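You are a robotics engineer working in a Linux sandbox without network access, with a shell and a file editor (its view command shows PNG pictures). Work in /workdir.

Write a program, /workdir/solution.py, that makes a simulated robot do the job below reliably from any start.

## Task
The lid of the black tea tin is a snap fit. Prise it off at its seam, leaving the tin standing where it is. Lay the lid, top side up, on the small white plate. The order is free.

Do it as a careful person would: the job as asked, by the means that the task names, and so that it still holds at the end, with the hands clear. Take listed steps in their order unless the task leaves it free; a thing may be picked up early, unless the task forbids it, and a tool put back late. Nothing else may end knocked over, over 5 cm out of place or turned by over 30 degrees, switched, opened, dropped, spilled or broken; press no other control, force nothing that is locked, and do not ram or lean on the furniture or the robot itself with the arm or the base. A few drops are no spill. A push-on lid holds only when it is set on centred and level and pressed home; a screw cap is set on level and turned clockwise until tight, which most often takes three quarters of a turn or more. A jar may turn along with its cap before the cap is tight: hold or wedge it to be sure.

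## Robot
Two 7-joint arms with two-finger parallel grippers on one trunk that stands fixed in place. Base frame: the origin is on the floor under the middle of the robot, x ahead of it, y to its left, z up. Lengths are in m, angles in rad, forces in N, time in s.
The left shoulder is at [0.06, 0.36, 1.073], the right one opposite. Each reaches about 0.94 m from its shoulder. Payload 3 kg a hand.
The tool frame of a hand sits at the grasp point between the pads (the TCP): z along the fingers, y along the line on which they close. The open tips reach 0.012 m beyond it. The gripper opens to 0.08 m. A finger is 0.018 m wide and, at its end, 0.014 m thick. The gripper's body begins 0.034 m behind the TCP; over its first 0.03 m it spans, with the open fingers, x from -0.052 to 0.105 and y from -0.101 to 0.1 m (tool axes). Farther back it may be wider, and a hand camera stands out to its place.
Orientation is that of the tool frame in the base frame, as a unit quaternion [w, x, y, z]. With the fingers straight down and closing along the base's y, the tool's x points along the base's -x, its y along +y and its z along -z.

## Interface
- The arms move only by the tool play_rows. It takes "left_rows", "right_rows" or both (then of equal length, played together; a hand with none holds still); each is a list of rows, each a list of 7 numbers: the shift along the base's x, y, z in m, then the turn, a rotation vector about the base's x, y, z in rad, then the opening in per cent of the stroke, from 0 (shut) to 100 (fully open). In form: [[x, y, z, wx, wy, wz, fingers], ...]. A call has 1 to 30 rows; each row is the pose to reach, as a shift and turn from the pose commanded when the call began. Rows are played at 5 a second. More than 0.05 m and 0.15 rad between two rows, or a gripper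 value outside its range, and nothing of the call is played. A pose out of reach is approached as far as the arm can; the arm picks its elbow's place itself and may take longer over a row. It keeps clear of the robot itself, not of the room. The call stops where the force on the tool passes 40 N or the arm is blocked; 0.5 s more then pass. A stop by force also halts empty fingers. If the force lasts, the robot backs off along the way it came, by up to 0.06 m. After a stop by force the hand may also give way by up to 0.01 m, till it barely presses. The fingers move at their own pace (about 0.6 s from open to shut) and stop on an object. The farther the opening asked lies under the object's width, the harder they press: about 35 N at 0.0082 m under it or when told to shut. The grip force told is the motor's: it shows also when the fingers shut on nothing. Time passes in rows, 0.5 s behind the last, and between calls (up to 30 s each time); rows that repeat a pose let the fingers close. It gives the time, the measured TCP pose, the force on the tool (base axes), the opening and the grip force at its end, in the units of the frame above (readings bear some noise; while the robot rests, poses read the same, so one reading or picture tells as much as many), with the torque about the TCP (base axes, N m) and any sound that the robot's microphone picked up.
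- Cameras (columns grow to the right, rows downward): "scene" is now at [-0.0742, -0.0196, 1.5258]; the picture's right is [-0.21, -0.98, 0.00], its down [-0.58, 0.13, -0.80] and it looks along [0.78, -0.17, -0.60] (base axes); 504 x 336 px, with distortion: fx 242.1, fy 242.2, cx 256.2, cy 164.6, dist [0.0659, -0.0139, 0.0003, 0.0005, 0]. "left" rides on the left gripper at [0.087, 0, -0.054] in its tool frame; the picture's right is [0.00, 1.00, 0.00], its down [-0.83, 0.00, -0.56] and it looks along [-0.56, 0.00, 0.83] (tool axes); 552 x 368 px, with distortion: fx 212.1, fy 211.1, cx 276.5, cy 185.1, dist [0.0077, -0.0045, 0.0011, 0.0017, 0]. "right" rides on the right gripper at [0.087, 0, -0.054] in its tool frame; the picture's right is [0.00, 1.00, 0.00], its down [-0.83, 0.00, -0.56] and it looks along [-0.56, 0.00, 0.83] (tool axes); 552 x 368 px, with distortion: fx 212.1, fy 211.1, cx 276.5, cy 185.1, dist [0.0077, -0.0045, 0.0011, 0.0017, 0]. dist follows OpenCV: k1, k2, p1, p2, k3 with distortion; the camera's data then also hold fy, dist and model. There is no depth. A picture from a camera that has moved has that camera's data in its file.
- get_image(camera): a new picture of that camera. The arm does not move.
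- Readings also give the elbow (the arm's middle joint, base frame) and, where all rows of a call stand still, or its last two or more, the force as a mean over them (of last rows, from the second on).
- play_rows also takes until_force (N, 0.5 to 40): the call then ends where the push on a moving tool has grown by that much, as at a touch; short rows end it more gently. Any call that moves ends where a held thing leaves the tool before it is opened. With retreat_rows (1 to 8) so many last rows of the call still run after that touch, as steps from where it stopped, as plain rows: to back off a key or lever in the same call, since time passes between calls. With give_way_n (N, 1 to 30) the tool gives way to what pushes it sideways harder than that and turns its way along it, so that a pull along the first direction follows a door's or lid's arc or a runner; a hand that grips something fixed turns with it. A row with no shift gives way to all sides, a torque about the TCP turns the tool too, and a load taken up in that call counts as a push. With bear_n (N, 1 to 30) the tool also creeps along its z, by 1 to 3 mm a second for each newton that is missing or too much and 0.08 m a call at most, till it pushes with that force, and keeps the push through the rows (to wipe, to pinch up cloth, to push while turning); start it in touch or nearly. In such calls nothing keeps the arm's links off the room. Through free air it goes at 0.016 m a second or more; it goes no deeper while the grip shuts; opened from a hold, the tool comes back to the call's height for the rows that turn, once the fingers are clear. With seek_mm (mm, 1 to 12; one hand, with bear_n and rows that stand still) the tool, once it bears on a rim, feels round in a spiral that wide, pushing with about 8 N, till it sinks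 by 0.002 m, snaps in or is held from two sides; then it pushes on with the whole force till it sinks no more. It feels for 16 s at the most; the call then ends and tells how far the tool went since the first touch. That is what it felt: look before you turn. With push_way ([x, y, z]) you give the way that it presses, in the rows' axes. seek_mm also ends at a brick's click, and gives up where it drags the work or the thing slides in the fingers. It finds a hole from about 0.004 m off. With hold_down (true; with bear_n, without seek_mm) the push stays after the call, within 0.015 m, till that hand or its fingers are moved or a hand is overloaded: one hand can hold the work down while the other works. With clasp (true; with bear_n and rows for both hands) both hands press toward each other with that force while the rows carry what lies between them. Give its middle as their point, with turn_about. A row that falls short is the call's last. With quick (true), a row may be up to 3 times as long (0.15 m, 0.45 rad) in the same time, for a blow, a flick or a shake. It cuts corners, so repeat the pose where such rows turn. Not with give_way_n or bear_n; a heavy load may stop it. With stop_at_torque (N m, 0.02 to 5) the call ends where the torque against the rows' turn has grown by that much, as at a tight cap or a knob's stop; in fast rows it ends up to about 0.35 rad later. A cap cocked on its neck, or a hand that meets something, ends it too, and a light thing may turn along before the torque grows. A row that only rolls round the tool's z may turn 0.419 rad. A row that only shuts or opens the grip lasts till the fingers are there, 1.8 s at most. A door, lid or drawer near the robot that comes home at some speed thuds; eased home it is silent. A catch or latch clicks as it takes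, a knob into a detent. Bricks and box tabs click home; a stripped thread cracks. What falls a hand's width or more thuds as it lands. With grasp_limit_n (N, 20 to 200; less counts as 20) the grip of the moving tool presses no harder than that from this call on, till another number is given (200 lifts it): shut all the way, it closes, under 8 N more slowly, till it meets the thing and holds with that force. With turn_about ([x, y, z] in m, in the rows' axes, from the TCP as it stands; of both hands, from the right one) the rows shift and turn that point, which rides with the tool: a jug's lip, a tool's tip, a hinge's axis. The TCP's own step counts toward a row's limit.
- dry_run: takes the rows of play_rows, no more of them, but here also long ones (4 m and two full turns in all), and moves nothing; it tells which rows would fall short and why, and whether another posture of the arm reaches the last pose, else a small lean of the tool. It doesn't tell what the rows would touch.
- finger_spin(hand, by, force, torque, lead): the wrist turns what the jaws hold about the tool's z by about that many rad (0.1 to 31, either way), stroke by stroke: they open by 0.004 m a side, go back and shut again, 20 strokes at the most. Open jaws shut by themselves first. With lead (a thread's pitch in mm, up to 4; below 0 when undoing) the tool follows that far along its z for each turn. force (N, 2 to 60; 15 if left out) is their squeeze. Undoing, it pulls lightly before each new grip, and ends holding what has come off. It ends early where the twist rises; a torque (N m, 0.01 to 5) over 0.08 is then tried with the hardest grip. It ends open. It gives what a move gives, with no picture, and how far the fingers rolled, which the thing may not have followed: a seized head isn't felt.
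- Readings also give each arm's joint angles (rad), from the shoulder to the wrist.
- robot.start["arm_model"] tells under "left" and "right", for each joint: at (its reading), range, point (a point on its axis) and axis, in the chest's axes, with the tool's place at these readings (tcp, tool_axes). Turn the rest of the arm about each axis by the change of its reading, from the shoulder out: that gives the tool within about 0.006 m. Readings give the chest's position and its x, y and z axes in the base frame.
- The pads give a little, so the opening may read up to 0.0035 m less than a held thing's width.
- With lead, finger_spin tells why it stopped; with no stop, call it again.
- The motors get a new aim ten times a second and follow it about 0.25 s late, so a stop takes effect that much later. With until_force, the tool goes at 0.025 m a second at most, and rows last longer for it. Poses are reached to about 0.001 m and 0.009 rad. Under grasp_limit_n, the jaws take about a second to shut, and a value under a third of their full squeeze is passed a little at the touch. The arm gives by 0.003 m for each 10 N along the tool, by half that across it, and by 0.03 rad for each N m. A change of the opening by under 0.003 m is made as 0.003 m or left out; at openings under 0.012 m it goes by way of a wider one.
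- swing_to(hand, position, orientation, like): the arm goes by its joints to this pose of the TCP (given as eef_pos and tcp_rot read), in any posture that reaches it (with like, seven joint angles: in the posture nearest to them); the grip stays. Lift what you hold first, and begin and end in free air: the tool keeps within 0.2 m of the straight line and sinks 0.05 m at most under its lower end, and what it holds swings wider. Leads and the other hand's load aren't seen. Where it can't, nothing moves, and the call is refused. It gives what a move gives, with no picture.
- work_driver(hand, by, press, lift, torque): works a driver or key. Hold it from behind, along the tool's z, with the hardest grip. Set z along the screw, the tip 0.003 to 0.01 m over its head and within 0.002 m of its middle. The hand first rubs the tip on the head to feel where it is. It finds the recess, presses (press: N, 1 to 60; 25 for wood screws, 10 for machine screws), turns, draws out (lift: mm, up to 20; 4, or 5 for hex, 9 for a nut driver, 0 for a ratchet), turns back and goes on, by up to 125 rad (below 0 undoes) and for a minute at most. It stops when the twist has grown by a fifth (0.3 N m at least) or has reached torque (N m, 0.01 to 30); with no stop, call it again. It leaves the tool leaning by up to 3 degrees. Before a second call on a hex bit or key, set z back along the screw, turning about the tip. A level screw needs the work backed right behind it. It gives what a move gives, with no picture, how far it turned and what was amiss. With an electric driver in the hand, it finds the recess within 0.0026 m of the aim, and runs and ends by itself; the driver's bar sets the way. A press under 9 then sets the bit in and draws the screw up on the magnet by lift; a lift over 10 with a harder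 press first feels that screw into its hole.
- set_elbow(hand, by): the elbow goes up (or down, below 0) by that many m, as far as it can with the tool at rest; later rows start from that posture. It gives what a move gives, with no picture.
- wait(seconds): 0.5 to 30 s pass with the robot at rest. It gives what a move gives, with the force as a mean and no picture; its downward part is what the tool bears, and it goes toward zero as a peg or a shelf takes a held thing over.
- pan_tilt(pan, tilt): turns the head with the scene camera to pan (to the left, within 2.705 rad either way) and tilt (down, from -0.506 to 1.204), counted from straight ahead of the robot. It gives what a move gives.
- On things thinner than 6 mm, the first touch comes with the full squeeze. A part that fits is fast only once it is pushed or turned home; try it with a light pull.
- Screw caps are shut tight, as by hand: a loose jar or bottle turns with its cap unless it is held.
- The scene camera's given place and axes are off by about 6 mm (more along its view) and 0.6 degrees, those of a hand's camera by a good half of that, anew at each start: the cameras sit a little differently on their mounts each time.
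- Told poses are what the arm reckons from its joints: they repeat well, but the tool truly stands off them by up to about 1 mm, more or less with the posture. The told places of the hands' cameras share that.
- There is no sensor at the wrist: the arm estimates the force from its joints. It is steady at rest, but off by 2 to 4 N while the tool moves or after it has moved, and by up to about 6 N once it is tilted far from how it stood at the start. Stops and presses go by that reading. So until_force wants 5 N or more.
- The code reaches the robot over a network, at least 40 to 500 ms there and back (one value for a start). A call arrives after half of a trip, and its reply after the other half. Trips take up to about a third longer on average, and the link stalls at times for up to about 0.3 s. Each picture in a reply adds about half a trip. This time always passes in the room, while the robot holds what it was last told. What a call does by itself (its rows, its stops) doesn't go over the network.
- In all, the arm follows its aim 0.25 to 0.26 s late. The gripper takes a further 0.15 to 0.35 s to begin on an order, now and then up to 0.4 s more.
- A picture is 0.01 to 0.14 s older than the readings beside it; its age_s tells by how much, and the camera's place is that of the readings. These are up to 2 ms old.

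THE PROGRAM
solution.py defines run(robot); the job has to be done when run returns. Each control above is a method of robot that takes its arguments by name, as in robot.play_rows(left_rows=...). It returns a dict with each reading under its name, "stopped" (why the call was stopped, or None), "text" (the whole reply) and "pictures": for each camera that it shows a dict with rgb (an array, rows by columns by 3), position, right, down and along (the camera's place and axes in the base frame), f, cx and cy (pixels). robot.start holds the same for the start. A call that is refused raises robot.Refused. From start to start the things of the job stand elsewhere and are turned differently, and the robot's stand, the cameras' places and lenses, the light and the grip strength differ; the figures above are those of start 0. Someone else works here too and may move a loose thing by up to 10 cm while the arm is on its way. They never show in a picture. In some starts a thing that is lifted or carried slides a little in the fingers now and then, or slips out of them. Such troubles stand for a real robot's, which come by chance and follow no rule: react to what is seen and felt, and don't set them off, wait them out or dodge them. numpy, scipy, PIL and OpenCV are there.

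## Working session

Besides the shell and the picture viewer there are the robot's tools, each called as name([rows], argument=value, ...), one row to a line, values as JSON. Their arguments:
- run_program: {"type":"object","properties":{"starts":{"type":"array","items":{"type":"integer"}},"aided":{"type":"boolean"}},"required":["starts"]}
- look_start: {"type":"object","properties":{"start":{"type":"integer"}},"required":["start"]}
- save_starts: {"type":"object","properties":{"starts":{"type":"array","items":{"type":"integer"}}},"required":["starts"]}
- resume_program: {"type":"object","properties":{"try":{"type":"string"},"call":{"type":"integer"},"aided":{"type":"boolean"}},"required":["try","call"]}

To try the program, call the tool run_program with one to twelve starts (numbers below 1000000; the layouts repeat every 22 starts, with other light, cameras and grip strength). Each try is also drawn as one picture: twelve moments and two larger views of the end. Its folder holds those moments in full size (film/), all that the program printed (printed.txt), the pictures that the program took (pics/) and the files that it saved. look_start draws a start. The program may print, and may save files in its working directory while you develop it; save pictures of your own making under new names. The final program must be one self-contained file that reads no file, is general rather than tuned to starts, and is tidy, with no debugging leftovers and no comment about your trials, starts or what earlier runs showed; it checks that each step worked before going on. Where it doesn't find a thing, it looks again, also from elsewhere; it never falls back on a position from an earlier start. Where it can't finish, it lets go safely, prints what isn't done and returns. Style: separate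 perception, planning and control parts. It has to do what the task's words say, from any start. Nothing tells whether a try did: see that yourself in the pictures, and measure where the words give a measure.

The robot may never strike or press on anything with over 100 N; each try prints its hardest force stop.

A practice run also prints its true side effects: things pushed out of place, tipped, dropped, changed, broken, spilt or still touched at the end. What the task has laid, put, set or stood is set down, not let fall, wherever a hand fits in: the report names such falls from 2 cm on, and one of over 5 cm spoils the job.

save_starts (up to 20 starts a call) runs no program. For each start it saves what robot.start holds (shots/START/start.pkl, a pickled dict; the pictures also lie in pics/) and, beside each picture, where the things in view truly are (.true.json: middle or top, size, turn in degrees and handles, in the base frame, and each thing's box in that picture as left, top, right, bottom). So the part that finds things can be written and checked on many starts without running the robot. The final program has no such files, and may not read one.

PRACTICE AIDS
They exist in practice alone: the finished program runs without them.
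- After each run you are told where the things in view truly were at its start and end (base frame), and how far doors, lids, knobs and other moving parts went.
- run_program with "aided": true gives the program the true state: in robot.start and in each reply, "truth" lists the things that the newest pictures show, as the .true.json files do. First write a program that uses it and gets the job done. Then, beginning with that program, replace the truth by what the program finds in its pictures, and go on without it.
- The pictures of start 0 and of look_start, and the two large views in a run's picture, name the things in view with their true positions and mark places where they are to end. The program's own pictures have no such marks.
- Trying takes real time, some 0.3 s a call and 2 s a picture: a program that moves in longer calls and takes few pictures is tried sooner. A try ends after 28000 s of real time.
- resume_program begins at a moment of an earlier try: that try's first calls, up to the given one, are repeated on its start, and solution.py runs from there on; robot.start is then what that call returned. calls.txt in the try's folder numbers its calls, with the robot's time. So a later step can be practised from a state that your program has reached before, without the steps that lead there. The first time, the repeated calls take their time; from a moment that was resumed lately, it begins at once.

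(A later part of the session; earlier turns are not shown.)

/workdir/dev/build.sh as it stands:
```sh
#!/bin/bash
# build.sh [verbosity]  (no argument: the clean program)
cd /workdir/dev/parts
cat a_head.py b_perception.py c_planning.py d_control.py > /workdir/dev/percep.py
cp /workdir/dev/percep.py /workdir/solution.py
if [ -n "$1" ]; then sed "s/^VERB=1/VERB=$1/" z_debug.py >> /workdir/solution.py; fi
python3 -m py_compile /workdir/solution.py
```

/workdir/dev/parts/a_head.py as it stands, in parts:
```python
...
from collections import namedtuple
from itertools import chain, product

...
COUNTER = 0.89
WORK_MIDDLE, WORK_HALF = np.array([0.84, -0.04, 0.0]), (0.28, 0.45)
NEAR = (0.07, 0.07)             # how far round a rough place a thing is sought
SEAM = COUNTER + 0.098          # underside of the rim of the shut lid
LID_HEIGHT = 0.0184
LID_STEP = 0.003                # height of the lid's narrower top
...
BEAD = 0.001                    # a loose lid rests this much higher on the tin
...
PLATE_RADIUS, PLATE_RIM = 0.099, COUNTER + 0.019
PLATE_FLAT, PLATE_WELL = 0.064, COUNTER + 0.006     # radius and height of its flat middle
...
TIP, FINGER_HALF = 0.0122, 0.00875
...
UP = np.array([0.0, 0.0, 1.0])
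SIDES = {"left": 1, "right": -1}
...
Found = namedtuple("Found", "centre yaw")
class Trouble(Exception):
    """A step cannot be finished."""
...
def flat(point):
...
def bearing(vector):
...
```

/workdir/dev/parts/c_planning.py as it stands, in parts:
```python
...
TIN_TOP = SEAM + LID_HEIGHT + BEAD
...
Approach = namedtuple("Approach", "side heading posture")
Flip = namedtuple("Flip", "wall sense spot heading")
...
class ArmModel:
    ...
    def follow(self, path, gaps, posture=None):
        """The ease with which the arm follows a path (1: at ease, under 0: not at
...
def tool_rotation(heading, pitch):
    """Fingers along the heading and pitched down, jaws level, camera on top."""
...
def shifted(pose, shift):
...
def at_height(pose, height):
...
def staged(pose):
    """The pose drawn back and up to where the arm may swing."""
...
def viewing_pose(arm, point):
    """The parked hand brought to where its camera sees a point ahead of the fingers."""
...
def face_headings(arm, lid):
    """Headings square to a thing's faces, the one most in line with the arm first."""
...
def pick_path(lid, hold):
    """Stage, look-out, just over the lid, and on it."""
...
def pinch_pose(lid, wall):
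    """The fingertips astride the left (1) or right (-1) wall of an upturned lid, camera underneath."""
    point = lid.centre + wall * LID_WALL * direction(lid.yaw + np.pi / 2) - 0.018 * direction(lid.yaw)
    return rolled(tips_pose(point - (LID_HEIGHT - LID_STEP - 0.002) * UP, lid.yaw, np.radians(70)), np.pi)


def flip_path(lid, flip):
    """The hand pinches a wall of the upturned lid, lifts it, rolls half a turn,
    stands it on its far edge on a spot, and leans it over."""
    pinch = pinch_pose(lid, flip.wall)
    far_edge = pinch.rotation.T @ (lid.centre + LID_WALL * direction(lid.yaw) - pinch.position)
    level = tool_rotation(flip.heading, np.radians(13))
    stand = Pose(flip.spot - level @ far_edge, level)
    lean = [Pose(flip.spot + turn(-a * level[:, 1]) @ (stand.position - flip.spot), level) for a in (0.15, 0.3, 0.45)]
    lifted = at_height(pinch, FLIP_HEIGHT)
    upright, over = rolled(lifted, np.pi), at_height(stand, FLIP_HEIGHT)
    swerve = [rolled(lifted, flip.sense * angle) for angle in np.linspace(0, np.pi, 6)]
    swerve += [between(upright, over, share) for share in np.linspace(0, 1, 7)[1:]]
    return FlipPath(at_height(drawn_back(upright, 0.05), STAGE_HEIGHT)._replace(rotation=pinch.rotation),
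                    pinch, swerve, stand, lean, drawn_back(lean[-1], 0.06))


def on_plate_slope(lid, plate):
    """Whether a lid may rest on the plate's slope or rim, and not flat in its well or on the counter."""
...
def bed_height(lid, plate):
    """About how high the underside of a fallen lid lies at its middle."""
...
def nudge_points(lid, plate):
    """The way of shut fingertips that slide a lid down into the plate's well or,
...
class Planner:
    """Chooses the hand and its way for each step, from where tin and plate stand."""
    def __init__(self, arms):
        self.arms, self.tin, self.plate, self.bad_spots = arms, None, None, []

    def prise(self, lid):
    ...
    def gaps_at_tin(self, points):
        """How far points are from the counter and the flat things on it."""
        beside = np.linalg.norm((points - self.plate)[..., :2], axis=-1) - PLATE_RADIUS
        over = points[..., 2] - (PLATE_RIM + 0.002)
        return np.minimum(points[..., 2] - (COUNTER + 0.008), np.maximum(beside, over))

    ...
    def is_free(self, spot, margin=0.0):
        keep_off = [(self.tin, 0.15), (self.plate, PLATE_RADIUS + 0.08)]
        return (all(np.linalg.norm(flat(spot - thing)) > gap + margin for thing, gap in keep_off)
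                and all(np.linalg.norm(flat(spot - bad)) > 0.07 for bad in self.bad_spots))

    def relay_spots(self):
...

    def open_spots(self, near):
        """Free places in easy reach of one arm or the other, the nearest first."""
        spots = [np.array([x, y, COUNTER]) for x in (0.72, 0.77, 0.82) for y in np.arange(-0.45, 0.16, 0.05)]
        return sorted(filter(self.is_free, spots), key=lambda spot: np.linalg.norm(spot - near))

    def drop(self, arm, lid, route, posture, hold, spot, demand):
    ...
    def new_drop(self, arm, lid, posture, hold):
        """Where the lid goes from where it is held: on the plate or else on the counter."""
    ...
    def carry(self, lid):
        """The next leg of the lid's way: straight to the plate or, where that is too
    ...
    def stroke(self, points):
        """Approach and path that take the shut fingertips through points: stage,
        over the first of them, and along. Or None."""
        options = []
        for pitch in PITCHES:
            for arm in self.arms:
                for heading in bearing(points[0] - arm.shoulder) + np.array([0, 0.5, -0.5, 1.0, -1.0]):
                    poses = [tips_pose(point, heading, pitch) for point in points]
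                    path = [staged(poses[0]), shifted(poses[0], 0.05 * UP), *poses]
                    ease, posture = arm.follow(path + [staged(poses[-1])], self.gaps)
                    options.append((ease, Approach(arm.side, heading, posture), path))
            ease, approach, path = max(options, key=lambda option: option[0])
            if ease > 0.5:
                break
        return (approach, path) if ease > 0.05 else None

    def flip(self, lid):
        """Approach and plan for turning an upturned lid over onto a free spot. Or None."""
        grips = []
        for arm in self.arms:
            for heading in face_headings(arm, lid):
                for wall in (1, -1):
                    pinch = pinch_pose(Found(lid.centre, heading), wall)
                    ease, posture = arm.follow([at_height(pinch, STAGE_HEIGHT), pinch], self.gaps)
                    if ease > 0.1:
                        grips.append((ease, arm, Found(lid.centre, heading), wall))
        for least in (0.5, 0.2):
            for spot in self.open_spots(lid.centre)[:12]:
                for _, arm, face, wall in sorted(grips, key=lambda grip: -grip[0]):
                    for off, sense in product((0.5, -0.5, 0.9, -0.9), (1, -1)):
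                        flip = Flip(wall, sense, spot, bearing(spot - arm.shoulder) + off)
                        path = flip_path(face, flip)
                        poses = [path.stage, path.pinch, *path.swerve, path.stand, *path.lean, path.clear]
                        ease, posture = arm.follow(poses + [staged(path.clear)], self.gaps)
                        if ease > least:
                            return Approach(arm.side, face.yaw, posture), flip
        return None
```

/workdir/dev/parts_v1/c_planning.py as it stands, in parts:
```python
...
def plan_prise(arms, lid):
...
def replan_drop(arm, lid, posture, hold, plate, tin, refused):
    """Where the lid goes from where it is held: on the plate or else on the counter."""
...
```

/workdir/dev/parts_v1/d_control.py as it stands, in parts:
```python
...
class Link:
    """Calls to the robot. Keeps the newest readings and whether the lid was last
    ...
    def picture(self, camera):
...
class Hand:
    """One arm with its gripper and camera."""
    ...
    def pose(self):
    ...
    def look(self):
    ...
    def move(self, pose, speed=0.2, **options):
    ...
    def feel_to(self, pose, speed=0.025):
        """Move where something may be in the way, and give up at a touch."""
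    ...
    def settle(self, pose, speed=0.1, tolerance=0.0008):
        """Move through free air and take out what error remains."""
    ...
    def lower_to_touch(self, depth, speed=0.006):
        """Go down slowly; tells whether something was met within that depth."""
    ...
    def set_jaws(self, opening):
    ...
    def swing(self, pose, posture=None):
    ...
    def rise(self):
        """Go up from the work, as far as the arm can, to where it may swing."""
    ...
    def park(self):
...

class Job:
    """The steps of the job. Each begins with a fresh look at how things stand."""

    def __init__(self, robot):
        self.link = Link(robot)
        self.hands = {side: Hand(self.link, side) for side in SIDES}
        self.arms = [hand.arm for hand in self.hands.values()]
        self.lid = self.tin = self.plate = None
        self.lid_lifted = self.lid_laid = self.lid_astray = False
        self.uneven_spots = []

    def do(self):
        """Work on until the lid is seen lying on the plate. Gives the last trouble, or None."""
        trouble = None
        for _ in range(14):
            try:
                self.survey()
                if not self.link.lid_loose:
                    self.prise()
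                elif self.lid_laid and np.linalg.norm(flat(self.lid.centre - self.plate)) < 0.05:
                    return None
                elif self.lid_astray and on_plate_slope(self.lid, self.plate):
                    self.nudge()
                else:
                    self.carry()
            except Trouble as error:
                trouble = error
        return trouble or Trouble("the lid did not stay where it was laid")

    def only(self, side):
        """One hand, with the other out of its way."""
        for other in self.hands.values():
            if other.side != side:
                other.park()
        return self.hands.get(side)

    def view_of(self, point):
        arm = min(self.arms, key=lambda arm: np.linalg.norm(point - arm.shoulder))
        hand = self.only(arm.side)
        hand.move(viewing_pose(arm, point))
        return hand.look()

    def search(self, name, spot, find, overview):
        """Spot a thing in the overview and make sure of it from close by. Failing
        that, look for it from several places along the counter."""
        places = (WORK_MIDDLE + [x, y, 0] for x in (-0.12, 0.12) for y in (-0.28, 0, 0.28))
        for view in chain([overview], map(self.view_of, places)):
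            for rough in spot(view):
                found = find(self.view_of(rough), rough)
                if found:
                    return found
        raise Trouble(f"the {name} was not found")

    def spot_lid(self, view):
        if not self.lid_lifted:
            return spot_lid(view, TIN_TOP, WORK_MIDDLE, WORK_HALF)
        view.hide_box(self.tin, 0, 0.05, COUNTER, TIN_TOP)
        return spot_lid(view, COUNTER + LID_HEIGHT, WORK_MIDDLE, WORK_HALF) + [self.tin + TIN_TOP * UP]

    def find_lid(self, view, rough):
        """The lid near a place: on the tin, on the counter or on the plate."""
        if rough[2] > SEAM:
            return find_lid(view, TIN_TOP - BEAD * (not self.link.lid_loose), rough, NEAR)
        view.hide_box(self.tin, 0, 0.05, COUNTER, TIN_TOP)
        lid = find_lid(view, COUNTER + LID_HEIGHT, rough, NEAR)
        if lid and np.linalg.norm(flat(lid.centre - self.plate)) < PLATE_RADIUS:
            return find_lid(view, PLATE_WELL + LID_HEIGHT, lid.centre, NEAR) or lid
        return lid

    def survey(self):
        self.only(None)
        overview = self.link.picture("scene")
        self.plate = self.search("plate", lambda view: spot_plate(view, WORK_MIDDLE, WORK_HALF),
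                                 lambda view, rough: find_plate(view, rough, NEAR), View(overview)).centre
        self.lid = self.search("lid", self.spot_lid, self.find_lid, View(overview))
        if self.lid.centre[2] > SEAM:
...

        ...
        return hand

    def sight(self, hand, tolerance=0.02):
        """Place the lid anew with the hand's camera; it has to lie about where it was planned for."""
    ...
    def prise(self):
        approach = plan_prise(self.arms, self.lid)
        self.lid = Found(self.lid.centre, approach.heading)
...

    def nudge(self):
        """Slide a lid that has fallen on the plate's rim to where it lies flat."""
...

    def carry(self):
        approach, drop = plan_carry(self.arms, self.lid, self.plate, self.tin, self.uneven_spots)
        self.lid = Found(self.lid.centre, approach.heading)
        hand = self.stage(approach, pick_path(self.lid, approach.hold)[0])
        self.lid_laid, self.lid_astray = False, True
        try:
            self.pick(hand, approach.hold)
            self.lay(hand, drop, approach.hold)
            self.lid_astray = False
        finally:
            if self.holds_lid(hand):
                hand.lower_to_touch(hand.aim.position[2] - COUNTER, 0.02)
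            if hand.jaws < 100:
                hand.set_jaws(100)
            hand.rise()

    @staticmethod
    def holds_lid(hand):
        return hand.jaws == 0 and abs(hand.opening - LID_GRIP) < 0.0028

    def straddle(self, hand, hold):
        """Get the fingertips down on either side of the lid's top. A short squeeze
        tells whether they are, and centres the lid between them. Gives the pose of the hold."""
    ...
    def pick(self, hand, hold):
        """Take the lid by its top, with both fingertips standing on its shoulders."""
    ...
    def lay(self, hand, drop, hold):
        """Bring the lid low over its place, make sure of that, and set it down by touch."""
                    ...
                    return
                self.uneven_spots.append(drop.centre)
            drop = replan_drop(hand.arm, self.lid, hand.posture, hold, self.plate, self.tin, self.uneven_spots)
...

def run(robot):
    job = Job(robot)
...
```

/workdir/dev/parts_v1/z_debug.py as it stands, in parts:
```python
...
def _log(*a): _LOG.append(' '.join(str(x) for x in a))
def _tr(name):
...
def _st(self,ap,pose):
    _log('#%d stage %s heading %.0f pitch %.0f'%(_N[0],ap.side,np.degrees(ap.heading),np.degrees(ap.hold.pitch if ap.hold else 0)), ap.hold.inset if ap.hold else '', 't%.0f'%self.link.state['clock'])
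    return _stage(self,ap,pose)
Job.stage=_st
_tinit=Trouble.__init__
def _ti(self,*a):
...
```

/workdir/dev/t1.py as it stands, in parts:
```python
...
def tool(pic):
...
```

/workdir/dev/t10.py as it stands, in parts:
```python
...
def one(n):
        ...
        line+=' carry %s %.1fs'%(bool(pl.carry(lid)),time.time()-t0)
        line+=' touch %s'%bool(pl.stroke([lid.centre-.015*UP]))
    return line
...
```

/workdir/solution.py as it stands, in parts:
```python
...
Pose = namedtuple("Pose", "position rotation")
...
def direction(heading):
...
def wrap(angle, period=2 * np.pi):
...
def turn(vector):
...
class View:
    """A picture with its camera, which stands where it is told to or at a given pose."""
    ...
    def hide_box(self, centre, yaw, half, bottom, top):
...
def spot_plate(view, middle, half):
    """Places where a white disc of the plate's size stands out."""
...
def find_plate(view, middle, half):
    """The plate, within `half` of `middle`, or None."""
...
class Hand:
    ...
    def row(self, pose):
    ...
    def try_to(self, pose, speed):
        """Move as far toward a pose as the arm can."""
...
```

```bash
cd /workdir/dev; cat > /tmp/edit2.py <<'EOF'
p='/workdir/dev/parts/c_planning.py'
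s=open(p).read()
s=s[:s.index('    def flip(self, lid):')]+'''    def slide(self, lid, height):
        """Approach and path for sliding a fallen lid out into the open, with the
        fingertips at a height on its middle. Or None."""
        start = flat(lid.centre) + height * UP
        for margin in (0.06, 0.02):
            for spot in self.open_spots(lid.centre, margin)[:8]:
                points = np.linspace(start, flat(spot) + height * UP, 6)
                ranges = [np.linalg.norm((points - thing)[:, :2], axis=1) for thing in (self.tin, self.plate)]
                clear = all(r.min() > min(gap, r[0] - 0.002) for r, gap in zip(ranges, (0.11, PLATE_RADIUS + 0.06)))
                plan = clear and self.stroke(points)
                if plan:
                    return plan
        return None

    def flip(self, lid):
        """Approach and plan for turning an upturned lid over onto a free spot. Or None."""
        grips = []
        for arm, wall in product(self.arms, (1, -1)):
            for face in (Found(lid.centre, heading) for heading in face_headings(arm, lid)):
                if arm.follow([pinch_pose(face, wall)], self.gaps)[0] > 0.2:
                    grips.append((arm, face, wall))
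        for spot, (arm, face, wall) in product(self.open_spots(lid.centre, 0.02)[:8], grips):
            for off, sense in ((-0.6, -1), (0.6, 1), (-0.6, 1), (0.6, -1)):
                flip = Flip(wall, sense, spot, bearing(spot - arm.shoulder) + off)
                path = flip_path(face, flip)
                if arm.follow([path.stand, path.clear], self.gaps)[0] > 0.5:
                    poses = [path.stage, path.pinch, *path.swerve, path.stand, path.clear, staged(path.clear)]
                    ease, posture = arm.follow(poses, self.gaps)
                    if ease > 0.2:
                        return Approach(arm.side, face.yaw, posture), flip
        return None
'''
s=s.replace('''    def open_spots(self, near):
        """Free places in easy reach of one arm or the other, the nearest first."""
        spots = [np.array([x, y, COUNTER]) for x in (0.72, 0.77, 0.82) for y in np.arange(-0.45, 0.16, 0.05)]
        return sorted(filter(self.is_free, spots), key=lambda spot: np.linalg.norm(spot - near))
''','''    def open_spots(self, near, margin):
        """Free places in easy reach of one arm or the other, the nearest first."""
        spots = [np.array([x, y, COUNTER]) for x in (0.72, 0.77, 0.82) for y in np.arange(-0.45, 0.16, 0.05)]
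        handy = [spot for spot in spots if self.is_free(spot, margin)
                 and min(np.linalg.norm(flat(spot - arm.shoulder)) for arm in self.arms) < 0.81]
        return sorted(handy, key=lambda spot: np.linalg.norm(spot - near))
''')
s=s.replace('''        keep_off = [(self.tin, 0.15), (self.plate, PLATE_RADIUS + 0.08)]
        return (all(np.linalg.norm(flat(spot - thing)) > gap + margin for thing, gap in keep_off)
                and all(np.linalg.norm(flat(spot - bad)) > 0.07 for bad in self.bad_spots))
''','''        keep_off = [(self.tin, 0.15 + margin), (self.plate, PLATE_RADIUS + 0.08)]
        keep_off += [(bad, 0.07) for bad in self.bad_spots]
        return all(np.linalg.norm(flat(spot - thing)) > gap for thing, gap in keep_off)
''')
s=s.replace('np.array([0, 0.5, -0.5, 1.0, -1.0])','np.array([0, 0.5, -0.5, 1.0, -1.0, 1.4, -1.4])')
open(p,'w').write(s)

p='/workdir/dev/parts/d_control.py'
s=open(p).read()
a=s.index('class Job:'); b=s.index('def run(robot):')
job='''class Job:
    """The steps of the job. Each begins with a fresh look at how things stand."""

    def __init__(self, robot):
        self.link = Link(robot)
        self.hands = {side: Hand(self.link, side) for side in SIDES}
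        self.plan = Planner([hand.arm for hand in self.hands.values()])
        self.lid = None
        self.lid_lifted = self.lid_laid = self.lid_astray = False
        self.side_up = "top"

    def do(self):
        """Work on until the lid is seen lying on the plate. Gives the last trouble, or None."""
        trouble = None
        for _ in range(24):
            try:
                self.survey()
                if self.lid_laid and np.linalg.norm(flat(self.lid.centre - self.plan.plate)) < 0.05:
                    return None
                self.next_step()
            except Trouble as error:
                trouble = error
        return trouble or Trouble("the lid did not stay where it was laid")

    def next_step(self):
        if not self.link.lid_loose:
            self.prise()
        elif self.side_up is None:
            self.feel()
        elif self.side_up == "inside":
            self.flip() or self.slide()
        elif self.lid_astray and on_plate_slope(self.lid, self.plan.plate):
            self.nudge()
        else:
            self.carry() or self.slide()

    def only(self, side):
        """One hand, with the other out of its way."""
        for other in self.hands.values():
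            if other.side != side:
                other.park()
        return self.hands.get(side)

    def view_of(self, point):
        arm = min(self.plan.arms, key=lambda arm: np.linalg.norm(point - arm.shoulder))
        hand = self.only(arm.side)
        hand.move(viewing_pose(arm, point))
        return hand.look()

    def search(self, name, spot, find, overview):
        """Spot a thing in the overview and make sure of it from close by. Failing
        that, look for it from several places along the counter."""
        places = (WORK_MIDDLE + [x, y, 0] for x in (-0.12, 0.12) for y in (-0.28, 0, 0.28))
        for view in chain([overview], map(self.view_of, places)):
            for rough in spot(view):
                found = find(self.view_of(rough), rough)
                if found:
                    return found
        raise Trouble(f"the {name} was not found")

    def likely_lids(self, view):
        if not self.lid_lifted:
            return spot_lid(view, TIN_TOP, WORK_MIDDLE, WORK_HALF)
        view.hide_box(self.plan.tin, 0, 0.05, COUNTER, TIN_TOP)
        return spot_lid(view, COUNTER + LID_HEIGHT, WORK_MIDDLE, WORK_HALF) + [self.plan.tin + TIN_TOP * UP]

    def lid_near(self, view, rough):
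        """The lid near a place: on the tin, on the counter or on the plate."""
        if rough[2] > SEAM:
            return find_lid(view, TIN_TOP - BEAD * (not self.link.lid_loose), rough, NEAR)
        view.hide_box(self.plan.tin, 0, 0.05, COUNTER, TIN_TOP)
        lid = find_lid(view, COUNTER + LID_HEIGHT, rough, NEAR)
        if lid and np.linalg.norm(flat(lid.centre - self.plan.plate)) < PLATE_RADIUS:
            return find_lid(view, PLATE_WELL + LID_HEIGHT, lid.centre, NEAR) or lid
        return lid

    def survey(self):
        self.only(None)
        overview = self.link.picture("scene")
        self.plan.plate = self.search("plate", lambda view: spot_plate(view, WORK_MIDDLE, WORK_HALF),
                                      lambda view, rough: find_plate(view, rough, NEAR), View(overview)).centre
        self.lid = self.search("lid", self.likely_lids, self.lid_near, View(overview))
        if self.lid.centre[2] > SEAM:
            self.plan.tin, self.side_up = flat(self.lid.centre), "top"

    def stage(self, approach, pose):
        hand = self.only(approach.side)
        hand.swing(pose, approach.posture)
        return hand

'''
old=s[a:b]
job+=old[old.index('    def sight(self'):old.index('    def nudge(self):')].replace('plan_prise(self.arms, self.lid)','self.plan.prise(self.lid)')
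job+='''    def carry(self):
        """Take the lid on the next leg of its way. Tells whether a way was found."""
        leg = self.plan.carry(self.lid)
        if not leg:
            return False
        approach, hold, drop = leg
        self.lid = Found(self.lid.centre, approach.heading)
        hand = self.stage(approach, pick_path(self.lid, hold)[0])
        self.lid_laid, self.lid_astray, self.side_up = False, True, None
        try:
            self.pick(hand, hold)
            self.lay(hand, drop, hold)
            self.lid_astray, self.side_up = False, "top"
        finally:
            if self.holds_lid(hand):
                hand.lower_to_touch(hand.aim.position[2] - COUNTER, 0.02)
            if hand.jaws < 100:
                hand.set_jaws(100)
            hand.rise()
        return True

'''
rest=old[old.index('    @staticmethod\n    def holds_lid'):]
rest=rest.replace('self.tin','self.plan.tin').replace('self.plate)','self.plan.plate)').replace('self.plate,','self.plan.plate,').replace('self.plate =','self.plan.plate =').replace('self.uneven_spots.append','self.plan.bad_spots.append')
rest=rest.replace('replan_drop(hand.arm, self.lid, hand.posture, hold, self.plan.plate, self.plan.tin, self.uneven_spots)','self.plan.new_drop(hand.arm, self.lid, hand.posture, hold)')
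job+=rest.rstrip('\n')+'''

    @contextmanager
    def fingertips(self, plan):
        """The hand of a planned stroke, shut and over its beginning, and the rest of its path."""
        if not plan:
            raise Trouble("no hand reaches the fallen lid")
        approach, path = plan
        hand = self.stage(approach, path[0])
        try:
            hand.set_jaws(0)
            hand.settle(path[1])
            yield hand, path[2:]
        finally:
            hand.rise()
            hand.set_jaws(100)

    def feel(self):
        """Touch the middle of a fallen lid: the height tells which side is up."""
        floor = flat(self.lid.centre) + (bed_height(self.lid, self.plan.plate) + LID_STEP) * UP
        with self.fingertips(self.plan.stroke([floor])) as (hand, (lowest,)):
            hand.feel_to(shifted(lowest, 0.03 * UP))
            if not hand.lower_to_touch(0.04):
                raise Trouble("the fallen lid was not felt")
            hollow = hand.pose.position[2] - lowest.position[2] < (LID_HEIGHT - LID_STEP) / 2
            self.side_up = "inside" if hollow else "top"

    def nudge(self):
        """Push a lid that has fallen on the plate's rim to where it lies flat."""
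        with self.fingertips(self.plan.stroke(nudge_points(self.lid, self.plan.plate))) as (hand, path):
            hand.feel_to(path[0])
            hand.follow(path[1:], 0.02, until_force=8)
            self.lid_astray = np.linalg.norm(flat(self.lid.centre - self.plan.plate)) < PLATE_RADIUS

    def slide(self):
        """Press on a lid that cannot be taken where it lies, and draw it out into the open."""
        self.plan.bad_spots.append(self.lid.centre)
        height = COUNTER + (LID_STEP if self.side_up == "inside" else LID_HEIGHT)
        with self.fingertips(self.plan.slide(self.lid, height)) as (hand, path):
            hand.feel_to(shifted(path[0], 0.025 * UP))
            if not hand.lower_to_touch(0.03):
                raise Trouble("the fallen lid was not felt")
            hand.follow([shifted(pose, -0.001 * UP) for pose in path], 0.04)

    def flip(self):
        """Turn an upturned lid over. Tells whether a way was found."""
        plan = self.plan.flip(self.lid)
        if not plan:
            return False
        approach, flip = plan
        self.lid = Found(self.lid.centre, approach.heading)
        path = flip_path(self.lid, flip)
        hand = self.stage(approach, path.stage)
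        try:
            hand.settle(shifted(path.pinch, 0.1 * UP))
            self.sight(hand)
            path = flip_path(self.lid, flip)
            hand.set_jaws(30)
            hand.settle(shifted(path.pinch, 0.03 * UP))
            hand.feel_to(path.pinch, 0.015)
            self.side_up = None
            hand.set_jaws(0)
            if hand.opening < 0.0005:
                raise Trouble("the fingers missed the lid's wall")
            hand.follow([*path.swerve, shifted(path.stand, 0.015 * UP)], 0.15)
            hand.lower_to_touch(0.022)
            hand.follow([shifted(pose, -0.001 * UP) for pose in path.lean], 0.015)
            hand.set_jaws(25)
            hand.move(path.clear, 0.03)
        finally:
            if hand.jaws == 0:
                hand.lower_to_touch(hand.aim.position[2] - COUNTER, 0.02)
                hand.set_jaws(25)
            hand.rise()
            hand.set_jaws(100)
        return True


'''
s=s[:a]+job+s[b:]
open(p,'w').write(s)
p='/workdir/dev/parts/a_head.py'
s=open(p).read()
s=s.replace('from itertools import','from contextlib import contextmanager\nfrom itertools import')
open(p,'w').write(s)

p='/workdir/dev/parts/z_debug.py'
s=open(p).read()
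s=s.replace('''    _log('#%d stage %s heading %.0f pitch %.0f'%(_N[0],ap.side,np.degrees(ap.heading),np.degrees(ap.hold.pitch if ap.hold else 0)), ap.hold.inset if ap.hold else '', 't%.0f'%self.link.state['clock'])''',
'''    f=_sys._getframe(1); nm=f.f_code.co_name
    if nm=='fingertips': nm=f.f_back.f_back.f_code.co_name
    _log('#%d stage %s %s heading %.0f pitch %.0f'%(_N[0],nm,ap.side,np.degrees(ap.heading),np.degrees(np.arcsin(-pose.rotation[2,2]))), 'side_up',self.side_up,'t%.0f'%self.link.state['clock'],_tr('lid'))''')
s=s.replace('''_tinit=Trouble''','''_ltt=Hand.lower_to_touch
def _lt(self,*a):
    r=_ltt(self,*a); P=self.pose; _log('  #%d touch %s tipz %.4f F'%(_N[0],r,(P.position+P.rotation@[-FINGER_HALF,0,TIP])[2]),np.round(self.link.state[self.side+'_wrist_force'],1),_tr('lid')); return r
Hand.lower_to_touch=_lt
_fol=Hand.follow
def _fo(self,poses,*a,**k):
    try: _fol(self,poses,*a,**k)
    finally:
        if _sys._getframe(1).f_code.co_name in('flip','slide','nudge'): _log('  #%d followed z%.4f o%.1f F'%(_N[0],self.pose.position[2],self.opening*1000),np.round(self.link.state[self.side+'_wrist_force'],1),_tr('lid'),_tr('side plate'))
Hand.follow=_fo
RESUME=None
if RESUME:
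    _ji=Job.__init__
    def _jinit(self,robot):
        class R:
            def __getattr__(s,k): return getattr(robot,k)
        r=R(); st=dict(robot.start); pics={}
        for c in SIDES:
            rep=robot.get_image(camera=c); pics[c]=rep['pictures'][c]; st.update(rep)
        st['pictures']=pics; r.start=st
        _ji(self,r); self.link.lid_loose=self.lid_lifted=self.lid_astray=True; self.side_up=None; self.plan.tin=np.array([*RESUME,0.])
    Job.__init__=_jinit
_tinit=Trouble''')
open(p,'w').write(s)
EOF
python3 /tmp/edit2.py; sed -i 's|sed "s/^VERB=1/VERB=$1/"|sed "s/^VERB=1/VERB=$1/; s/^RESUME=None/RESUME=${2:-None}/"|' build.sh; ./build.sh 2 "(0.804,-0.290)"; grep -n "^RESUME" ../solution.py; export OMP_NUM_THREADS=1 OPENBLAS_NUM_THREADS=1
sed -i "s/line+=' touch %s'%bool(pl.stroke(\[lid.centre-.015\*UP\]))/line+=' touch %s'%bool(pl.stroke([lid.centre-.015*UP])); t0=time.time(); line+=' slide %s %.0fs'%(bool(pl.slide(lid,.893)),time.time()-t0)/" t10.py; timeout 500 python3 t10.py | sed 's/True/Y/g; s/False/NO/g'
```

```text
1282:RESUME=(0.804,-0.290)
 0 | d0.11 NONE 2.4s carry Y 0.9s touch Y slide Y 1s | d0.13 l w-1 s1 mv0.14 off34 0.3s carry Y 0.8s touch Y slide Y 1s
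 1 | d0.09 NONE 0.2s carry Y 1.6s touch Y slide NO 0s | d0.09 NONE 0.2s carry Y 1.6s touch Y slide NO 0s
 2 | d0.11 NONE 0.1s carry Y 1.5s touch Y slide NO 0s | d0.11 NONE 0.1s carry NO 6.0s touch Y slide NO 0s
 3 | d0.09 l w-1 s1 mv0.11 off34 0.8s carry Y 1.5s touch Y slide Y 3s | d0.13 l w1 s-1 mv0.06 off-34 0.3s carry Y 6.0s touch Y slide Y 1s
 4 | d0.25 l w-1 s1 mv0.02 off34 0.8s carry Y 0.4s touch Y slide Y 1s | d0.12 l w1 s-1 mv0.07 off-34 0.4s carry Y 0.9s touch Y slide Y 0s
 5 | d0.16 l w-1 s-1 mv0.07 off-34 0.7s carry Y 1.0s touch Y slide Y 1s | d0.11 NONE 0.1s carry Y 0.8s touch Y slide Y 2s
 6 | d0.16 NONE 0.1s carry Y 0.5s touch Y slide NO 0s | d0.12 l w-1 s1 mv0.31 off34 0.3s carry Y 0.9s touch Y slide NO 0s
 7 | d0.13 r w1 s-1 mv0.07 off-34 0.5s carry Y 0.8s touch Y slide Y 1s | d0.12 l w1 s1 mv0.13 off34 0.4s carry Y 0.5s touch Y slide Y 1s
 8 | d0.14 NONE 1.1s carry Y 2.8s touch Y slide Y 1s | d0.13 NONE 0.0s carry NO 4.3s touch NO slide NO 3s
 9 | d0.17 l w1 s1 mv0.17 off34 0.3s carry Y 3.0s touch Y slide Y 1s | d0.15 l w1 s1 mv0.23 off34 0.3s carry Y 3.1s touch Y slide Y 5s
10 | d0.09 l w-1 s1 mv0.10 off34 0.5s carry Y 0.9s touch Y slide Y 2s | d0.10 NONE 0.1s carry NO 9.3s touch Y slide Y 1s
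11 | d0.13 r w1 s-1 mv0.30 off-34 0.4s carry Y 0.9s touch Y slide NO 0s | d0.11 NONE 0.2s carry Y 1.0s touch Y slide NO 0s
12 | d0.15 r w1 s-1 mv0.14 off-34 1.9s carry Y 1.8s touch Y slide Y 0s | d0.16 NONE 0.1s carry Y 2.4s touch Y slide Y 0s
13 | d0.14 NONE 1.2s carry Y 2.8s touch Y slide Y 1s | d0.10 NONE 1.1s carry Y 3.6s touch Y slide Y 1s
14 | d0.14 l w-1 s1 mv0.28 off34 0.5s carry Y 0.8s touch Y slide NO 0s | d0.14 r w1 s-1 mv0.32 off-34 0.4s carry Y 0.5s touch Y slide NO 0s
15 | d0.12 NONE 0.1s carry NO 5.2s touch NO slide NO 8s | d0.16 r w1 s-1 mv0.08 off-34 0.3s carry Y 0.7s touch Y slide Y 1s
16 | d0.18 NONE 0.0s carry Y 4.2s touch Y slide Y 0s | d0.17 NONE 1.1s carry Y 0.6s touch Y slide Y 0s
17 | d0.13 NONE 0.1s carry Y 4.1s touch Y slide Y 0s | d0.09 NONE 0.3s carry Y 5.9s touch Y slide NO 9s
18 | d0.14 l w-1 s-1 mv0.03 off-34 0.8s carry Y 0.8s touch Y slide Y 1s | d0.20 NONE 3.9s carry Y 2.1s touch Y slide Y 0s
19 | d0.15 l w-1 s-1 mv0.03 off-34 0.7s carry Y 0.8s touch Y slide Y 1s | d0.12 l w-1 s1 mv0.10 off34 1.0s carry Y 0.7s touch Y slide Y 1s
20 | d0.17 r w1 s-1 mv0.07 off-34 0.3s carry Y 1.3s touch Y slide Y 0s | d0.17 r w1 s-1 mv0.07 off-34 0.4s carry Y 0.6s touch Y slide Y 0s
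21 | d0.11 NONE 3.6s carry Y 4.1s touch Y slide Y 1s | d0.11 NONE 5.1s carry Y 2.7s touch Y slide Y 2s
```

resume_program(try="036_start20", call=59, aided=true)

```text
start 20: the program ran to its end; ended at 1317 s after 455 calls; force stops 0; side effects: none; picture: runs/037_start20/film.png
truly, at the start (base frame, m): tea tin middle [0.805, -0.29, 0.946], turned 20.0 degrees; lid middle [0.805, -0.29, 0.997], turned 20.0 degrees; side plate middle [0.937, 0.215, 0.9], turned 50.0 degrees
truly, at the end (base frame, m): tea tin middle [0.804, -0.29, 0.946], turned 21.0 degrees; lid middle [0.793, -0.055, 0.899], turned -96.0 degrees; side plate middle [0.937, 0.215, 0.9], turned 50.0 degrees
truly, parts that move: pot cabinet drawer slides from 0 (shut) to 390 (open) mm: 0 at the start, 0 to 0 on the way, 0 at the end
Not done: the lid is not laid on the plate; the left hand did not get where it should (stopped in row 24 (left hand): the held thing left the tool; the commanded pose is now the measured one).
troubles 7
```

```bash
cd /workdir; grep -vE "find (side plate|lid) camz 1.2" runs/037_start20/log.txt | cut -c1-200 | head -70
```

```text
#6 stage feel right heading -10 pitch 80 side_up None t119 lid(744 -135 890-908 y22 t180)
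  #8 jaws 0 right o0.0 g21 z1.1999 ez-0.1 ey0.8>0.3 Fz-1.0 lid(744 -135 890-908 y22 t180)
  #11 t140 play_rows ['stopped in row 30 (right hand): the force on the tool changed by as much as was asked; the commanded pose now '] lid(744 -135 890-908 y22 t180)
  #11 touch True tipz 0.8932 F [0.6 0.5 0.3] lid(744 -135 890-908 y22 t180)
  #14 jaws 100 right o80.0 g0 z1.1996 ez-0.4 ey0.2>0.3 Fz-0.3 lid(744 -135 890-908 y22 t180)
#21 stage flip left heading -68 pitch 70 side_up inside t162 lid(744 -135 890-908 y22 t180)
  #25 v4 find lid camz 1.03: err -1.3 2.4 yaw 0.0
  #26 jaws 30 left o24.6 g0 z1.0098 ez0.3 ey0.7>0.7 Fz2.2 lid(744 -135 890-908 y22 t180)
  #29 jaws 0 left o3.1 g27 z0.9101 ez0.6 ey0.5>0.4 Fz1.8 lid(743 -130 890-910 y28 t179)
  #31 t191 play_rows ['stopped in row 5 (left hand): the held thing left the tool; the commanded pose is now the measured one'] lid(690 -189 889-916 y-127 t176)
  #31 !! Trouble ('the left hand did not get where it should (stopped in row 5 (left hand): the held thing left the tool; the commanded pose is now the measured one)',
  #31 followed z1.0776 o0.0 F [ 0.5 -0.6  1.7] lid(690 -189 889-916 y-127 t176) sid(937 215 890-910 y50 t0)
  #33 t201 play_rows ['stopped in row 12 (left hand): the force on the tool changed by as much as was asked; the commanded pose now l'] lid(690 -190 890-908 y-127 t180)
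  #33 touch True tipz 0.9057 F [ 0.7 -1.   3.6] lid(690 -190 890-908 y-127 t180)
  #34 jaws 25 left o19.9 g0 z0.9189 ez-0.7 ey0.0>0.0 Fz2.8 lid(688 -193 890-908 y-126 t180)
  #37 jaws 100 left o80.0 g0 z1.1987 ez-1.3 ey0.1>-0.0 Fz1.4 lid(688 -193 890-908 y-126 t180)
#44 stage feel right heading 95 pitch 80 side_up None t225 lid(688 -193 890-908 y-126 t180)
  #46 jaws 0 right o0.0 g21 z1.2003 ez0.3 ey0.2>-0.0 Fz-0.4 lid(688 -193 890-908 y-126 t180)
  #49 t243 play_rows ['stopped in row 29 (right hand): the force on the tool changed by as much as was asked; the commanded pose now '] lid(688 -193 890-908 y-126 t180)
  #49 touch True tipz 0.8933 F [1.4 0.5 0.1] lid(688 -193 890-908 y-126 t180)
  #52 jaws 100 right o80.0 g0 z1.1998 ez-0.2 ey0.0>0.2 Fz-0.7 lid(688 -193 890-908 y-126 t180)
#59 stage flip left heading -37 pitch 70 side_up inside t263 lid(688 -193 890-908 y-126 t180)
  #65 v9 find lid camz 1.03: err -0.8 1.9 yaw -0.8
  #66 jaws 30 left o23.8 g0 z1.0091 ez-0.4 ey-0.4>-0.5 Fz0.7 lid(688 -193 890-908 y-126 t180)
  #69 jaws 0 left o3.1 g28 z0.9093 ez-0.2 ey-0.3>-0.3 Fz2.6 lid(685 -191 890-909 y-132 t179)
  #72 followed z0.9578 o2.7 F [ 1.2 -0.9  3.7] lid(725 -100 906-989 y90 t88) sid(937 215 890-910 y50 t0)
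  #73 t305 play_rows ['stopped in row 18 (left hand): the force on the tool changed by as much as was asked; the commanded pose now l'] lid(725 -100 889-974 y91 t88)
  #73 touch True tipz 0.9301 F [ 0.8 -0.9  4.3] lid(725 -100 889-974 y91 t88)
  #74 followed z0.9414 o2.7 F [-2.2 -1.3  6.9] lid(746 -100 889-973 y92 t89) sid(937 215 890-910 y50 t0)
  #75 jaws 25 left o19.9 g0 z0.9414 ez1.6 ey0.4>0.3 Fz3.3 lid(799 -98 890-908 y91 t180)
  #79 jaws 100 left o80.0 g0 z1.1999 ez-0.1 ey-0.1>-0.1 Fz3.0 lid(799 -98 890-908 y91 t180)
#86 stage feel right heading 20 pitch 80 side_up None t334 lid(799 -98 890-908 y91 t180)
  #88 jaws 0 right o0.0 g21 z1.2001 ez0.1 ey0.4>0.3 Fz-1.5 lid(799 -98 890-908 y91 t180)
  #91 t355 play_rows ['stopped in row 30 (right hand): the force on the tool changed by as much as was asked; the commanded pose now '] lid(799 -98 890-908 y91 t180)
  #91 touch True tipz 0.8932 F [0.6 1.1 0.7] lid(799 -98 890-908 y91 t180)
  #94 jaws 100 right o80.0 g0 z1.1997 ez-0.3 ey0.3>0.2 Fz-1.4 lid(799 -98 890-908 y91 t180)
#101 stage flip right heading 1 pitch 70 side_up inside t377 lid(799 -98 890-908 y91 t180)
  #104 v14 find lid camz 1.03: err 0.1 0.3 yaw -0.7
  #105 jaws 30 right o23.8 g0 z1.0099 ez0.4 ey0.2>0.2 Fz-1.0 lid(799 -98 890-908 y91 t180)
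  #108 jaws 0 right o3.1 g27 z0.9096 ez0.1 ey0.0>0.0 Fz0.4 lid(796 -99 890-910 y86 t179)
  #109 t394 play_rows ['heard: thud', 'stopped in row 6 (right hand): the held thing left the tool; the commanded pose is now the measured one'] lid(797 -100 890-908 y93 t180)
  #109 !! Trouble ('the right hand did not get where it should (stopped in row 6 (right hand): the held thing left the tool; the commanded pose is now the measured one)
  #109 followed z1.0655 o0.0 F [ 0.7  0.2 -0.3] lid(797 -100 890-908 y93 t180) sid(937 215 890-910 y50 t0)
  #111 t403 play_rows ['stopped in row 8 (right hand): the force on the tool changed by as much as was asked; the commanded pose now l'] lid(797 -99 890-909 y93 t179)
  #111 touch True tipz 0.9142 F [ 0.6 -0.2  0.5] lid(797 -99 890-909 y93 t179)
  #112 jaws 25 right o19.9 g0 z0.9227 ez0.0 ey0.0>0.0 Fz-0.5 lid(797 -99 890-908 y93 t180)
  #115 jaws 100 right o80.0 g0 z1.1144 ez0.3 ey0.0>0.2 Fz-1.0 lid(797 -99 890-908 y93 t180)
#124 stage feel right heading 19 pitch 80 side_up None t428 lid(797 -99 890-908 y93 t180)
  #126 jaws 0 right o0.0 g21 z1.2001 ez0.1 ey0.3>0.3 Fz-1.1 lid(797 -99 890-908 y93 t180)
  #129 t449 play_rows ['stopped in row 29 (right hand): the force on the tool changed by as much as was asked; the commanded pose now '] lid(797 -99 890-908 y93 t180)
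  #129 touch True tipz 0.8934 F [ 1.  -0.5  1.2] lid(797 -99 890-908 y93 t180)
  #132 jaws 100 right o80.0 g0 z1.1997 ez-0.3 ey1.1>1.0 Fz-1.1 lid(797 -99 890-908 y93 t180)
#139 stage flip right heading 3 pitch 70 side_up inside t471 lid(797 -99 890-908 y93 t180)
  #142 v19 find lid camz 1.03: err -1.4 -0.3 yaw -0.2
  #143 jaws 30 right o23.8 g0 z1.0098 ez0.3 ey-0.3>-0.2 Fz-1.0 lid(797 -99 890-908 y93 t180)
  #146 jaws 0 right o3.1 g27 z0.9093 ez-0.2 ey-0.1>-0.0 Fz1.3 lid(794 -100 890-910 y88 t179)
  #148 followed z0.9580 o2.7 F [ 0.9 -2.5  0.4] lid(774 -101 906-991 y-103 t84) sid(937 215 890-910 y50 t0)
  #149 t504 play_rows ['stopped in row 18 (right hand): the force on the tool changed by as much as was asked; the commanded pose now '] lid(775 -101 890-974 y-103 t84)
  #149 touch True tipz 0.9300 F [ 0.9 -0.8  1.4] lid(775 -101 890-974 y-103 t84)
  #150 followed z0.9412 o2.7 F [-2.4 -1.4  4.5] lid(796 -106 890-973 y-102 t87) sid(937 215 890-910 y50 t0)
  #151 jaws 25 right o19.9 g0 z0.9412 ez1.4 ey-0.6>-0.6 Fz0.2 lid(845 -117 890-908 y-103 t180)
  #155 jaws 100 right o80.0 g0 z1.1998 ez-0.2 ey-0.3>-0.3 Fz-1.5 lid(845 -117 890-908 y-103 t180)
#162 stage feel right heading 17 pitch 70 side_up None t532 lid(845 -117 890-908 y-103 t180)
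  #164 jaws 0 right o0.0 g22 z1.2001 ez0.1 ey-0.6>-0.3 Fz-1.1 lid(845 -117 890-908 y-103 t180)
  #167 t554 play_rows ['stopped in row 30 (right hand): the force on the tool changed by as much as was asked; the commanded pose now '] lid(845 -117 890-908 y-103 t180)
  #167 touch True tipz 0.8933 F [ 1.4  0.8 -0.1] lid(845 -117 890-908 y-103 t180)
  #170 jaws 100 right o80.0 g0 z1.1999 ez-0.1 ey0.3>-0.1 Fz-1.0 lid(845 -117 890-908 y-103 t180)
#177 stage flip right heading -14 pitch 70 side_up inside t576 lid(845 -117 890-908 y-103 t180)
  #180 v24 find lid camz 1.03: err -0.6 0.3 yaw -0.6
  #181 jaws 30 right o23.8 g0 z1.0096 ez0.1 ey-0.3>-0.2 Fz0.8 lid(845 -117 890-908 y-103 t180)
```

```bash
cd /workdir; grep -E "stage flip|left the tool|jaws 0 .* o[1-9]|followed" runs/037_start20/log.txt | grep -v '!!' | sed 's/; the commanded.*one.\]//; s/sid(.*//' | cut -c1-170 | tail -48
```

```text
#21 stage flip left heading -68 pitch 70 side_up inside t162 lid(744 -135 890-908 y22 t180)
  #29 jaws 0 left o3.1 g27 z0.9101 ez0.6 ey0.5>0.4 Fz1.8 lid(743 -130 890-910 y28 t179)
  #31 t191 play_rows ['stopped in row 5 (left hand): the held thing left the tool lid(690 -189 889-916 y-127 t176)
  #31 followed z1.0776 o0.0 F [ 0.5 -0.6  1.7] lid(690 -189 889-916 y-127 t176) 
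#59 stage flip left heading -37 pitch 70 side_up inside t263 lid(688 -193 890-908 y-126 t180)
  #69 jaws 0 left o3.1 g28 z0.9093 ez-0.2 ey-0.3>-0.3 Fz2.6 lid(685 -191 890-909 y-132 t179)
  #72 followed z0.9578 o2.7 F [ 1.2 -0.9  3.7] lid(725 -100 906-989 y90 t88) 
  #74 followed z0.9414 o2.7 F [-2.2 -1.3  6.9] lid(746 -100 889-973 y92 t89) 
#101 stage flip right heading 1 pitch 70 side_up inside t377 lid(799 -98 890-908 y91 t180)
  #108 jaws 0 right o3.1 g27 z0.9096 ez0.1 ey0.0>0.0 Fz0.4 lid(796 -99 890-910 y86 t179)
  #109 t394 play_rows ['heard: thud', 'stopped in row 6 (right hand): the held thing left the tool lid(797 -100 890-908 y93 t180)
  #109 followed z1.0655 o0.0 F [ 0.7  0.2 -0.3] lid(797 -100 890-908 y93 t180) 
#139 stage flip right heading 3 pitch 70 side_up inside t471 lid(797 -99 890-908 y93 t180)
  #146 jaws 0 right o3.1 g27 z0.9093 ez-0.2 ey-0.1>-0.0 Fz1.3 lid(794 -100 890-910 y88 t179)
  #148 followed z0.9580 o2.7 F [ 0.9 -2.5  0.4] lid(774 -101 906-991 y-103 t84) 
  #150 followed z0.9412 o2.7 F [-2.4 -1.4  4.5] lid(796 -106 890-973 y-102 t87) 
#177 stage flip right heading -14 pitch 70 side_up inside t576 lid(845 -117 890-908 y-103 t180)
  #184 jaws 0 right o3.1 g27 z0.9091 ez-0.4 ey-0.0>-0.0 Fz0.4 lid(842 -117 890-909 y-108 t179)
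  #185 t592 play_rows ['stopped in row 4 (right hand): the held thing left the tool lid(842 -117 890-909 y-108 t179)
  #185 followed z1.0159 o0.0 F [ 0.8 -1.4 -1.4] lid(842 -117 890-909 y-108 t179) 
#214 stage flip right heading -14 pitch 70 side_up inside t666 lid(839 -117 890-908 y-104 t180)
  #221 jaws 0 right o3.1 g27 z0.9096 ez0.1 ey0.3>0.1 Fz0.7 lid(836 -116 890-910 y-109 t179)
  #222 t687 play_rows ['heard: thud', 'stopped in row 28 (right hand): the held thing left the tool lid(869 -93 889-974 y-42 t92)
  #222 followed z1.0779 o0.0 F [ 0.5 -1.  -1.1] lid(869 -93 889-974 y-42 t92) 
  #258 followed z0.9090 o0.0 F [ 4.1 -3.2  6. ] lid(791 -64 888-963 y-10 t130) 
#268 stage flip left heading -1 pitch 70 side_up inside t808 lid(799 -60 890-908 y-1 t180)
  #276 jaws 0 left o3.1 g27 z0.9099 ez0.4 ey0.2>0.3 Fz2.5 lid(795 -59 890-909 y-7 t179)
  #278 followed z0.9580 o2.7 F [ 0.5 -0.8  2.8] lid(776 -49 908-991 y11 t87) 
  #280 followed z0.9396 o2.7 F [ 0.7 -0.7  3. ] lid(799 -48 890-973 y12 t87) 
#307 stage flip right heading 5 pitch 70 side_up inside t918 lid(851 -43 890-908 y-175 t180)
  #314 jaws 0 right o3.1 g27 z0.9099 ez0.4 ey0.4>0.4 Fz0.8 lid(848 -43 890-910 y-170 t179)
  #315 t940 play_rows ['heard: thud', 'stopped in row 30 (right hand): the held thing left the tool lid(826 -99 890-917 y-45 t175)
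  #315 followed z1.0773 o0.0 F [ 0.6 -0.5 -0.3] lid(826 -99 890-917 y-45 t175) 
#343 stage flip right heading 46 pitch 70 side_up inside t1017 lid(834 -92 890-908 y-44 t180)
  #350 jaws 0 right o3.1 g27 z0.9095 ez0.0 ey-0.1>-0.0 Fz1.1 lid(832 -95 890-910 y-49 t179)
  #351 t1034 play_rows ['heard: thud', 'stopped in row 7 (right hand): the held thing left the tool lid(835 -89 890-914 y-42 t175)
  #351 followed z1.0771 o0.0 F [ 0.6 -0.4 -0.7] lid(835 -89 890-914 y-42 t175) 
#381 stage flip right heading 47 pitch 70 side_up inside t1112 lid(835 -88 890-908 y-42 t180)
  #388 jaws 0 right o3.1 g27 z0.9093 ez-0.2 ey-0.4>-0.3 Fz0.4 lid(834 -90 890-910 y-46 t179)
  #391 followed z0.9571 o3.1 F [ 0.  -1.4  0.4] lid(824 -101 903-991 y77 t82) 
  #393 followed z0.9425 o3.1 F [-4.2 -2.2  7.6] lid(842 -105 888-977 y76 t98) 
  #426 followed z0.9088 o0.0 F [ 3.8 -2.9  4.6] lid(799 -65 889-944 y81 t152) 
#436 stage flip left heading -7 pitch 70 side_up inside t1265 lid(800 -62 890-908 y83 t180)
  #444 jaws 0 left o3.1 g26 z0.9091 ez-0.4 ey-0.2>-0.1 Fz2.1 lid(796 -62 890-909 y78 t179)
  #446 t1297 play_rows ['stopped in row 24 (left hand): the held thing left the tool lid(793 -55 890-908 y-96 t180)
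  #446 followed z1.0596 o0.0 F [ 0.8 -1.3  3.3] lid(793 -55 890-908 y-96 t180) 
```

```bash
cd /workdir/dev; cat > /tmp/edit3.py <<'EOF'
p='/workdir/dev/parts/c_planning.py'
s=open(p).read()
s=s.replace('- 0.018 * direction(lid.yaw)','- 0.011 * direction(lid.yaw)')
s=s.replace('''    lean = [Pose(flip.spot + turn(-a * level[:, 1]) @ (stand.position - flip.spot), level) for a in (0.15, 0.3, 0.45)]
''','''    lean = [Pose(flip.spot + turn(angle * level[:, 1]) @ (stand.position - flip.spot),
                 turn(-0.3 * angle * level[:, 1]) @ level) for angle in (0.16, 0.32, 0.48)]
''')
open(p,'w').write(s)
p='/workdir/dev/parts/z_debug.py'
s=open(p).read()
s=s.replace('RESUME=None\n','''RESUME=None
UPSET=0
if UPSET:
    _lay=Job.lay; _U=[0]
    def _ulay(self,hand,drop,hold):
        if _U[0]>=UPSET: return _lay(self,hand,drop,hold)
        _U[0]+=1
        spot=self.plan.open_spots(self.lid.centre,0.04)[0]; h=bearing(spot-hand.arm.shoulder); h+=0.6*np.sign(wrap(self.lid.yaw-h))
        hand.move(at_height(hand.aim,1.08),0.1)
        hand.move(Pose(flat(spot)+1.08*UP+0.02*direction(h),tool_rotation(h,hold.pitch)),0.1)
        hand.try_to(Pose(hand.aim.position,tool_rotation(h,hold.pitch-np.radians(97))),0.1)
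        hand.set_jaws(100); hand.try_to(Pose(hand.aim.position+.03*UP,tool_rotation(h,.5)),0.1)
        raise Trouble('test upset')
    Job.lay=_ulay
''')
open(p,'w').write(s)
EOF
python3 /tmp/edit3.py; sed -i 's|s/^RESUME=None/RESUME=${2:-None}/"|s/^RESUME=None/RESUME=${2:-None}/; s/^UPSET=0/UPSET=${3:-0}/"|' build.sh; ./build.sh 2 None 2; grep -nE "^(RESUME|UPSET)" ../solution.py
cat > lf.sh <<'EOF'
#!/bin/bash
# lf.sh run-prefix : logs of the recovery steps
for d in /workdir/runs/$1*; do echo "== $(basename $d)"; grep -E "stage|left the tool|!!|jaws 0 .* o[1-9]\.|jaws 25|followed|touch |^end|none" $d/log.txt | sed -E 's/; the commanded.*one.\]//; s/\(stopped in row.*left the tool.*/(left the tool)/; s/play_rows //; s/ez.*Fz/Fz/' | head -${2:-60} | cut -c1-${3:-140}; done
EOF
chmod +x lf.sh
```

```text
1283:RESUME=None
1284:UPSET=2
```

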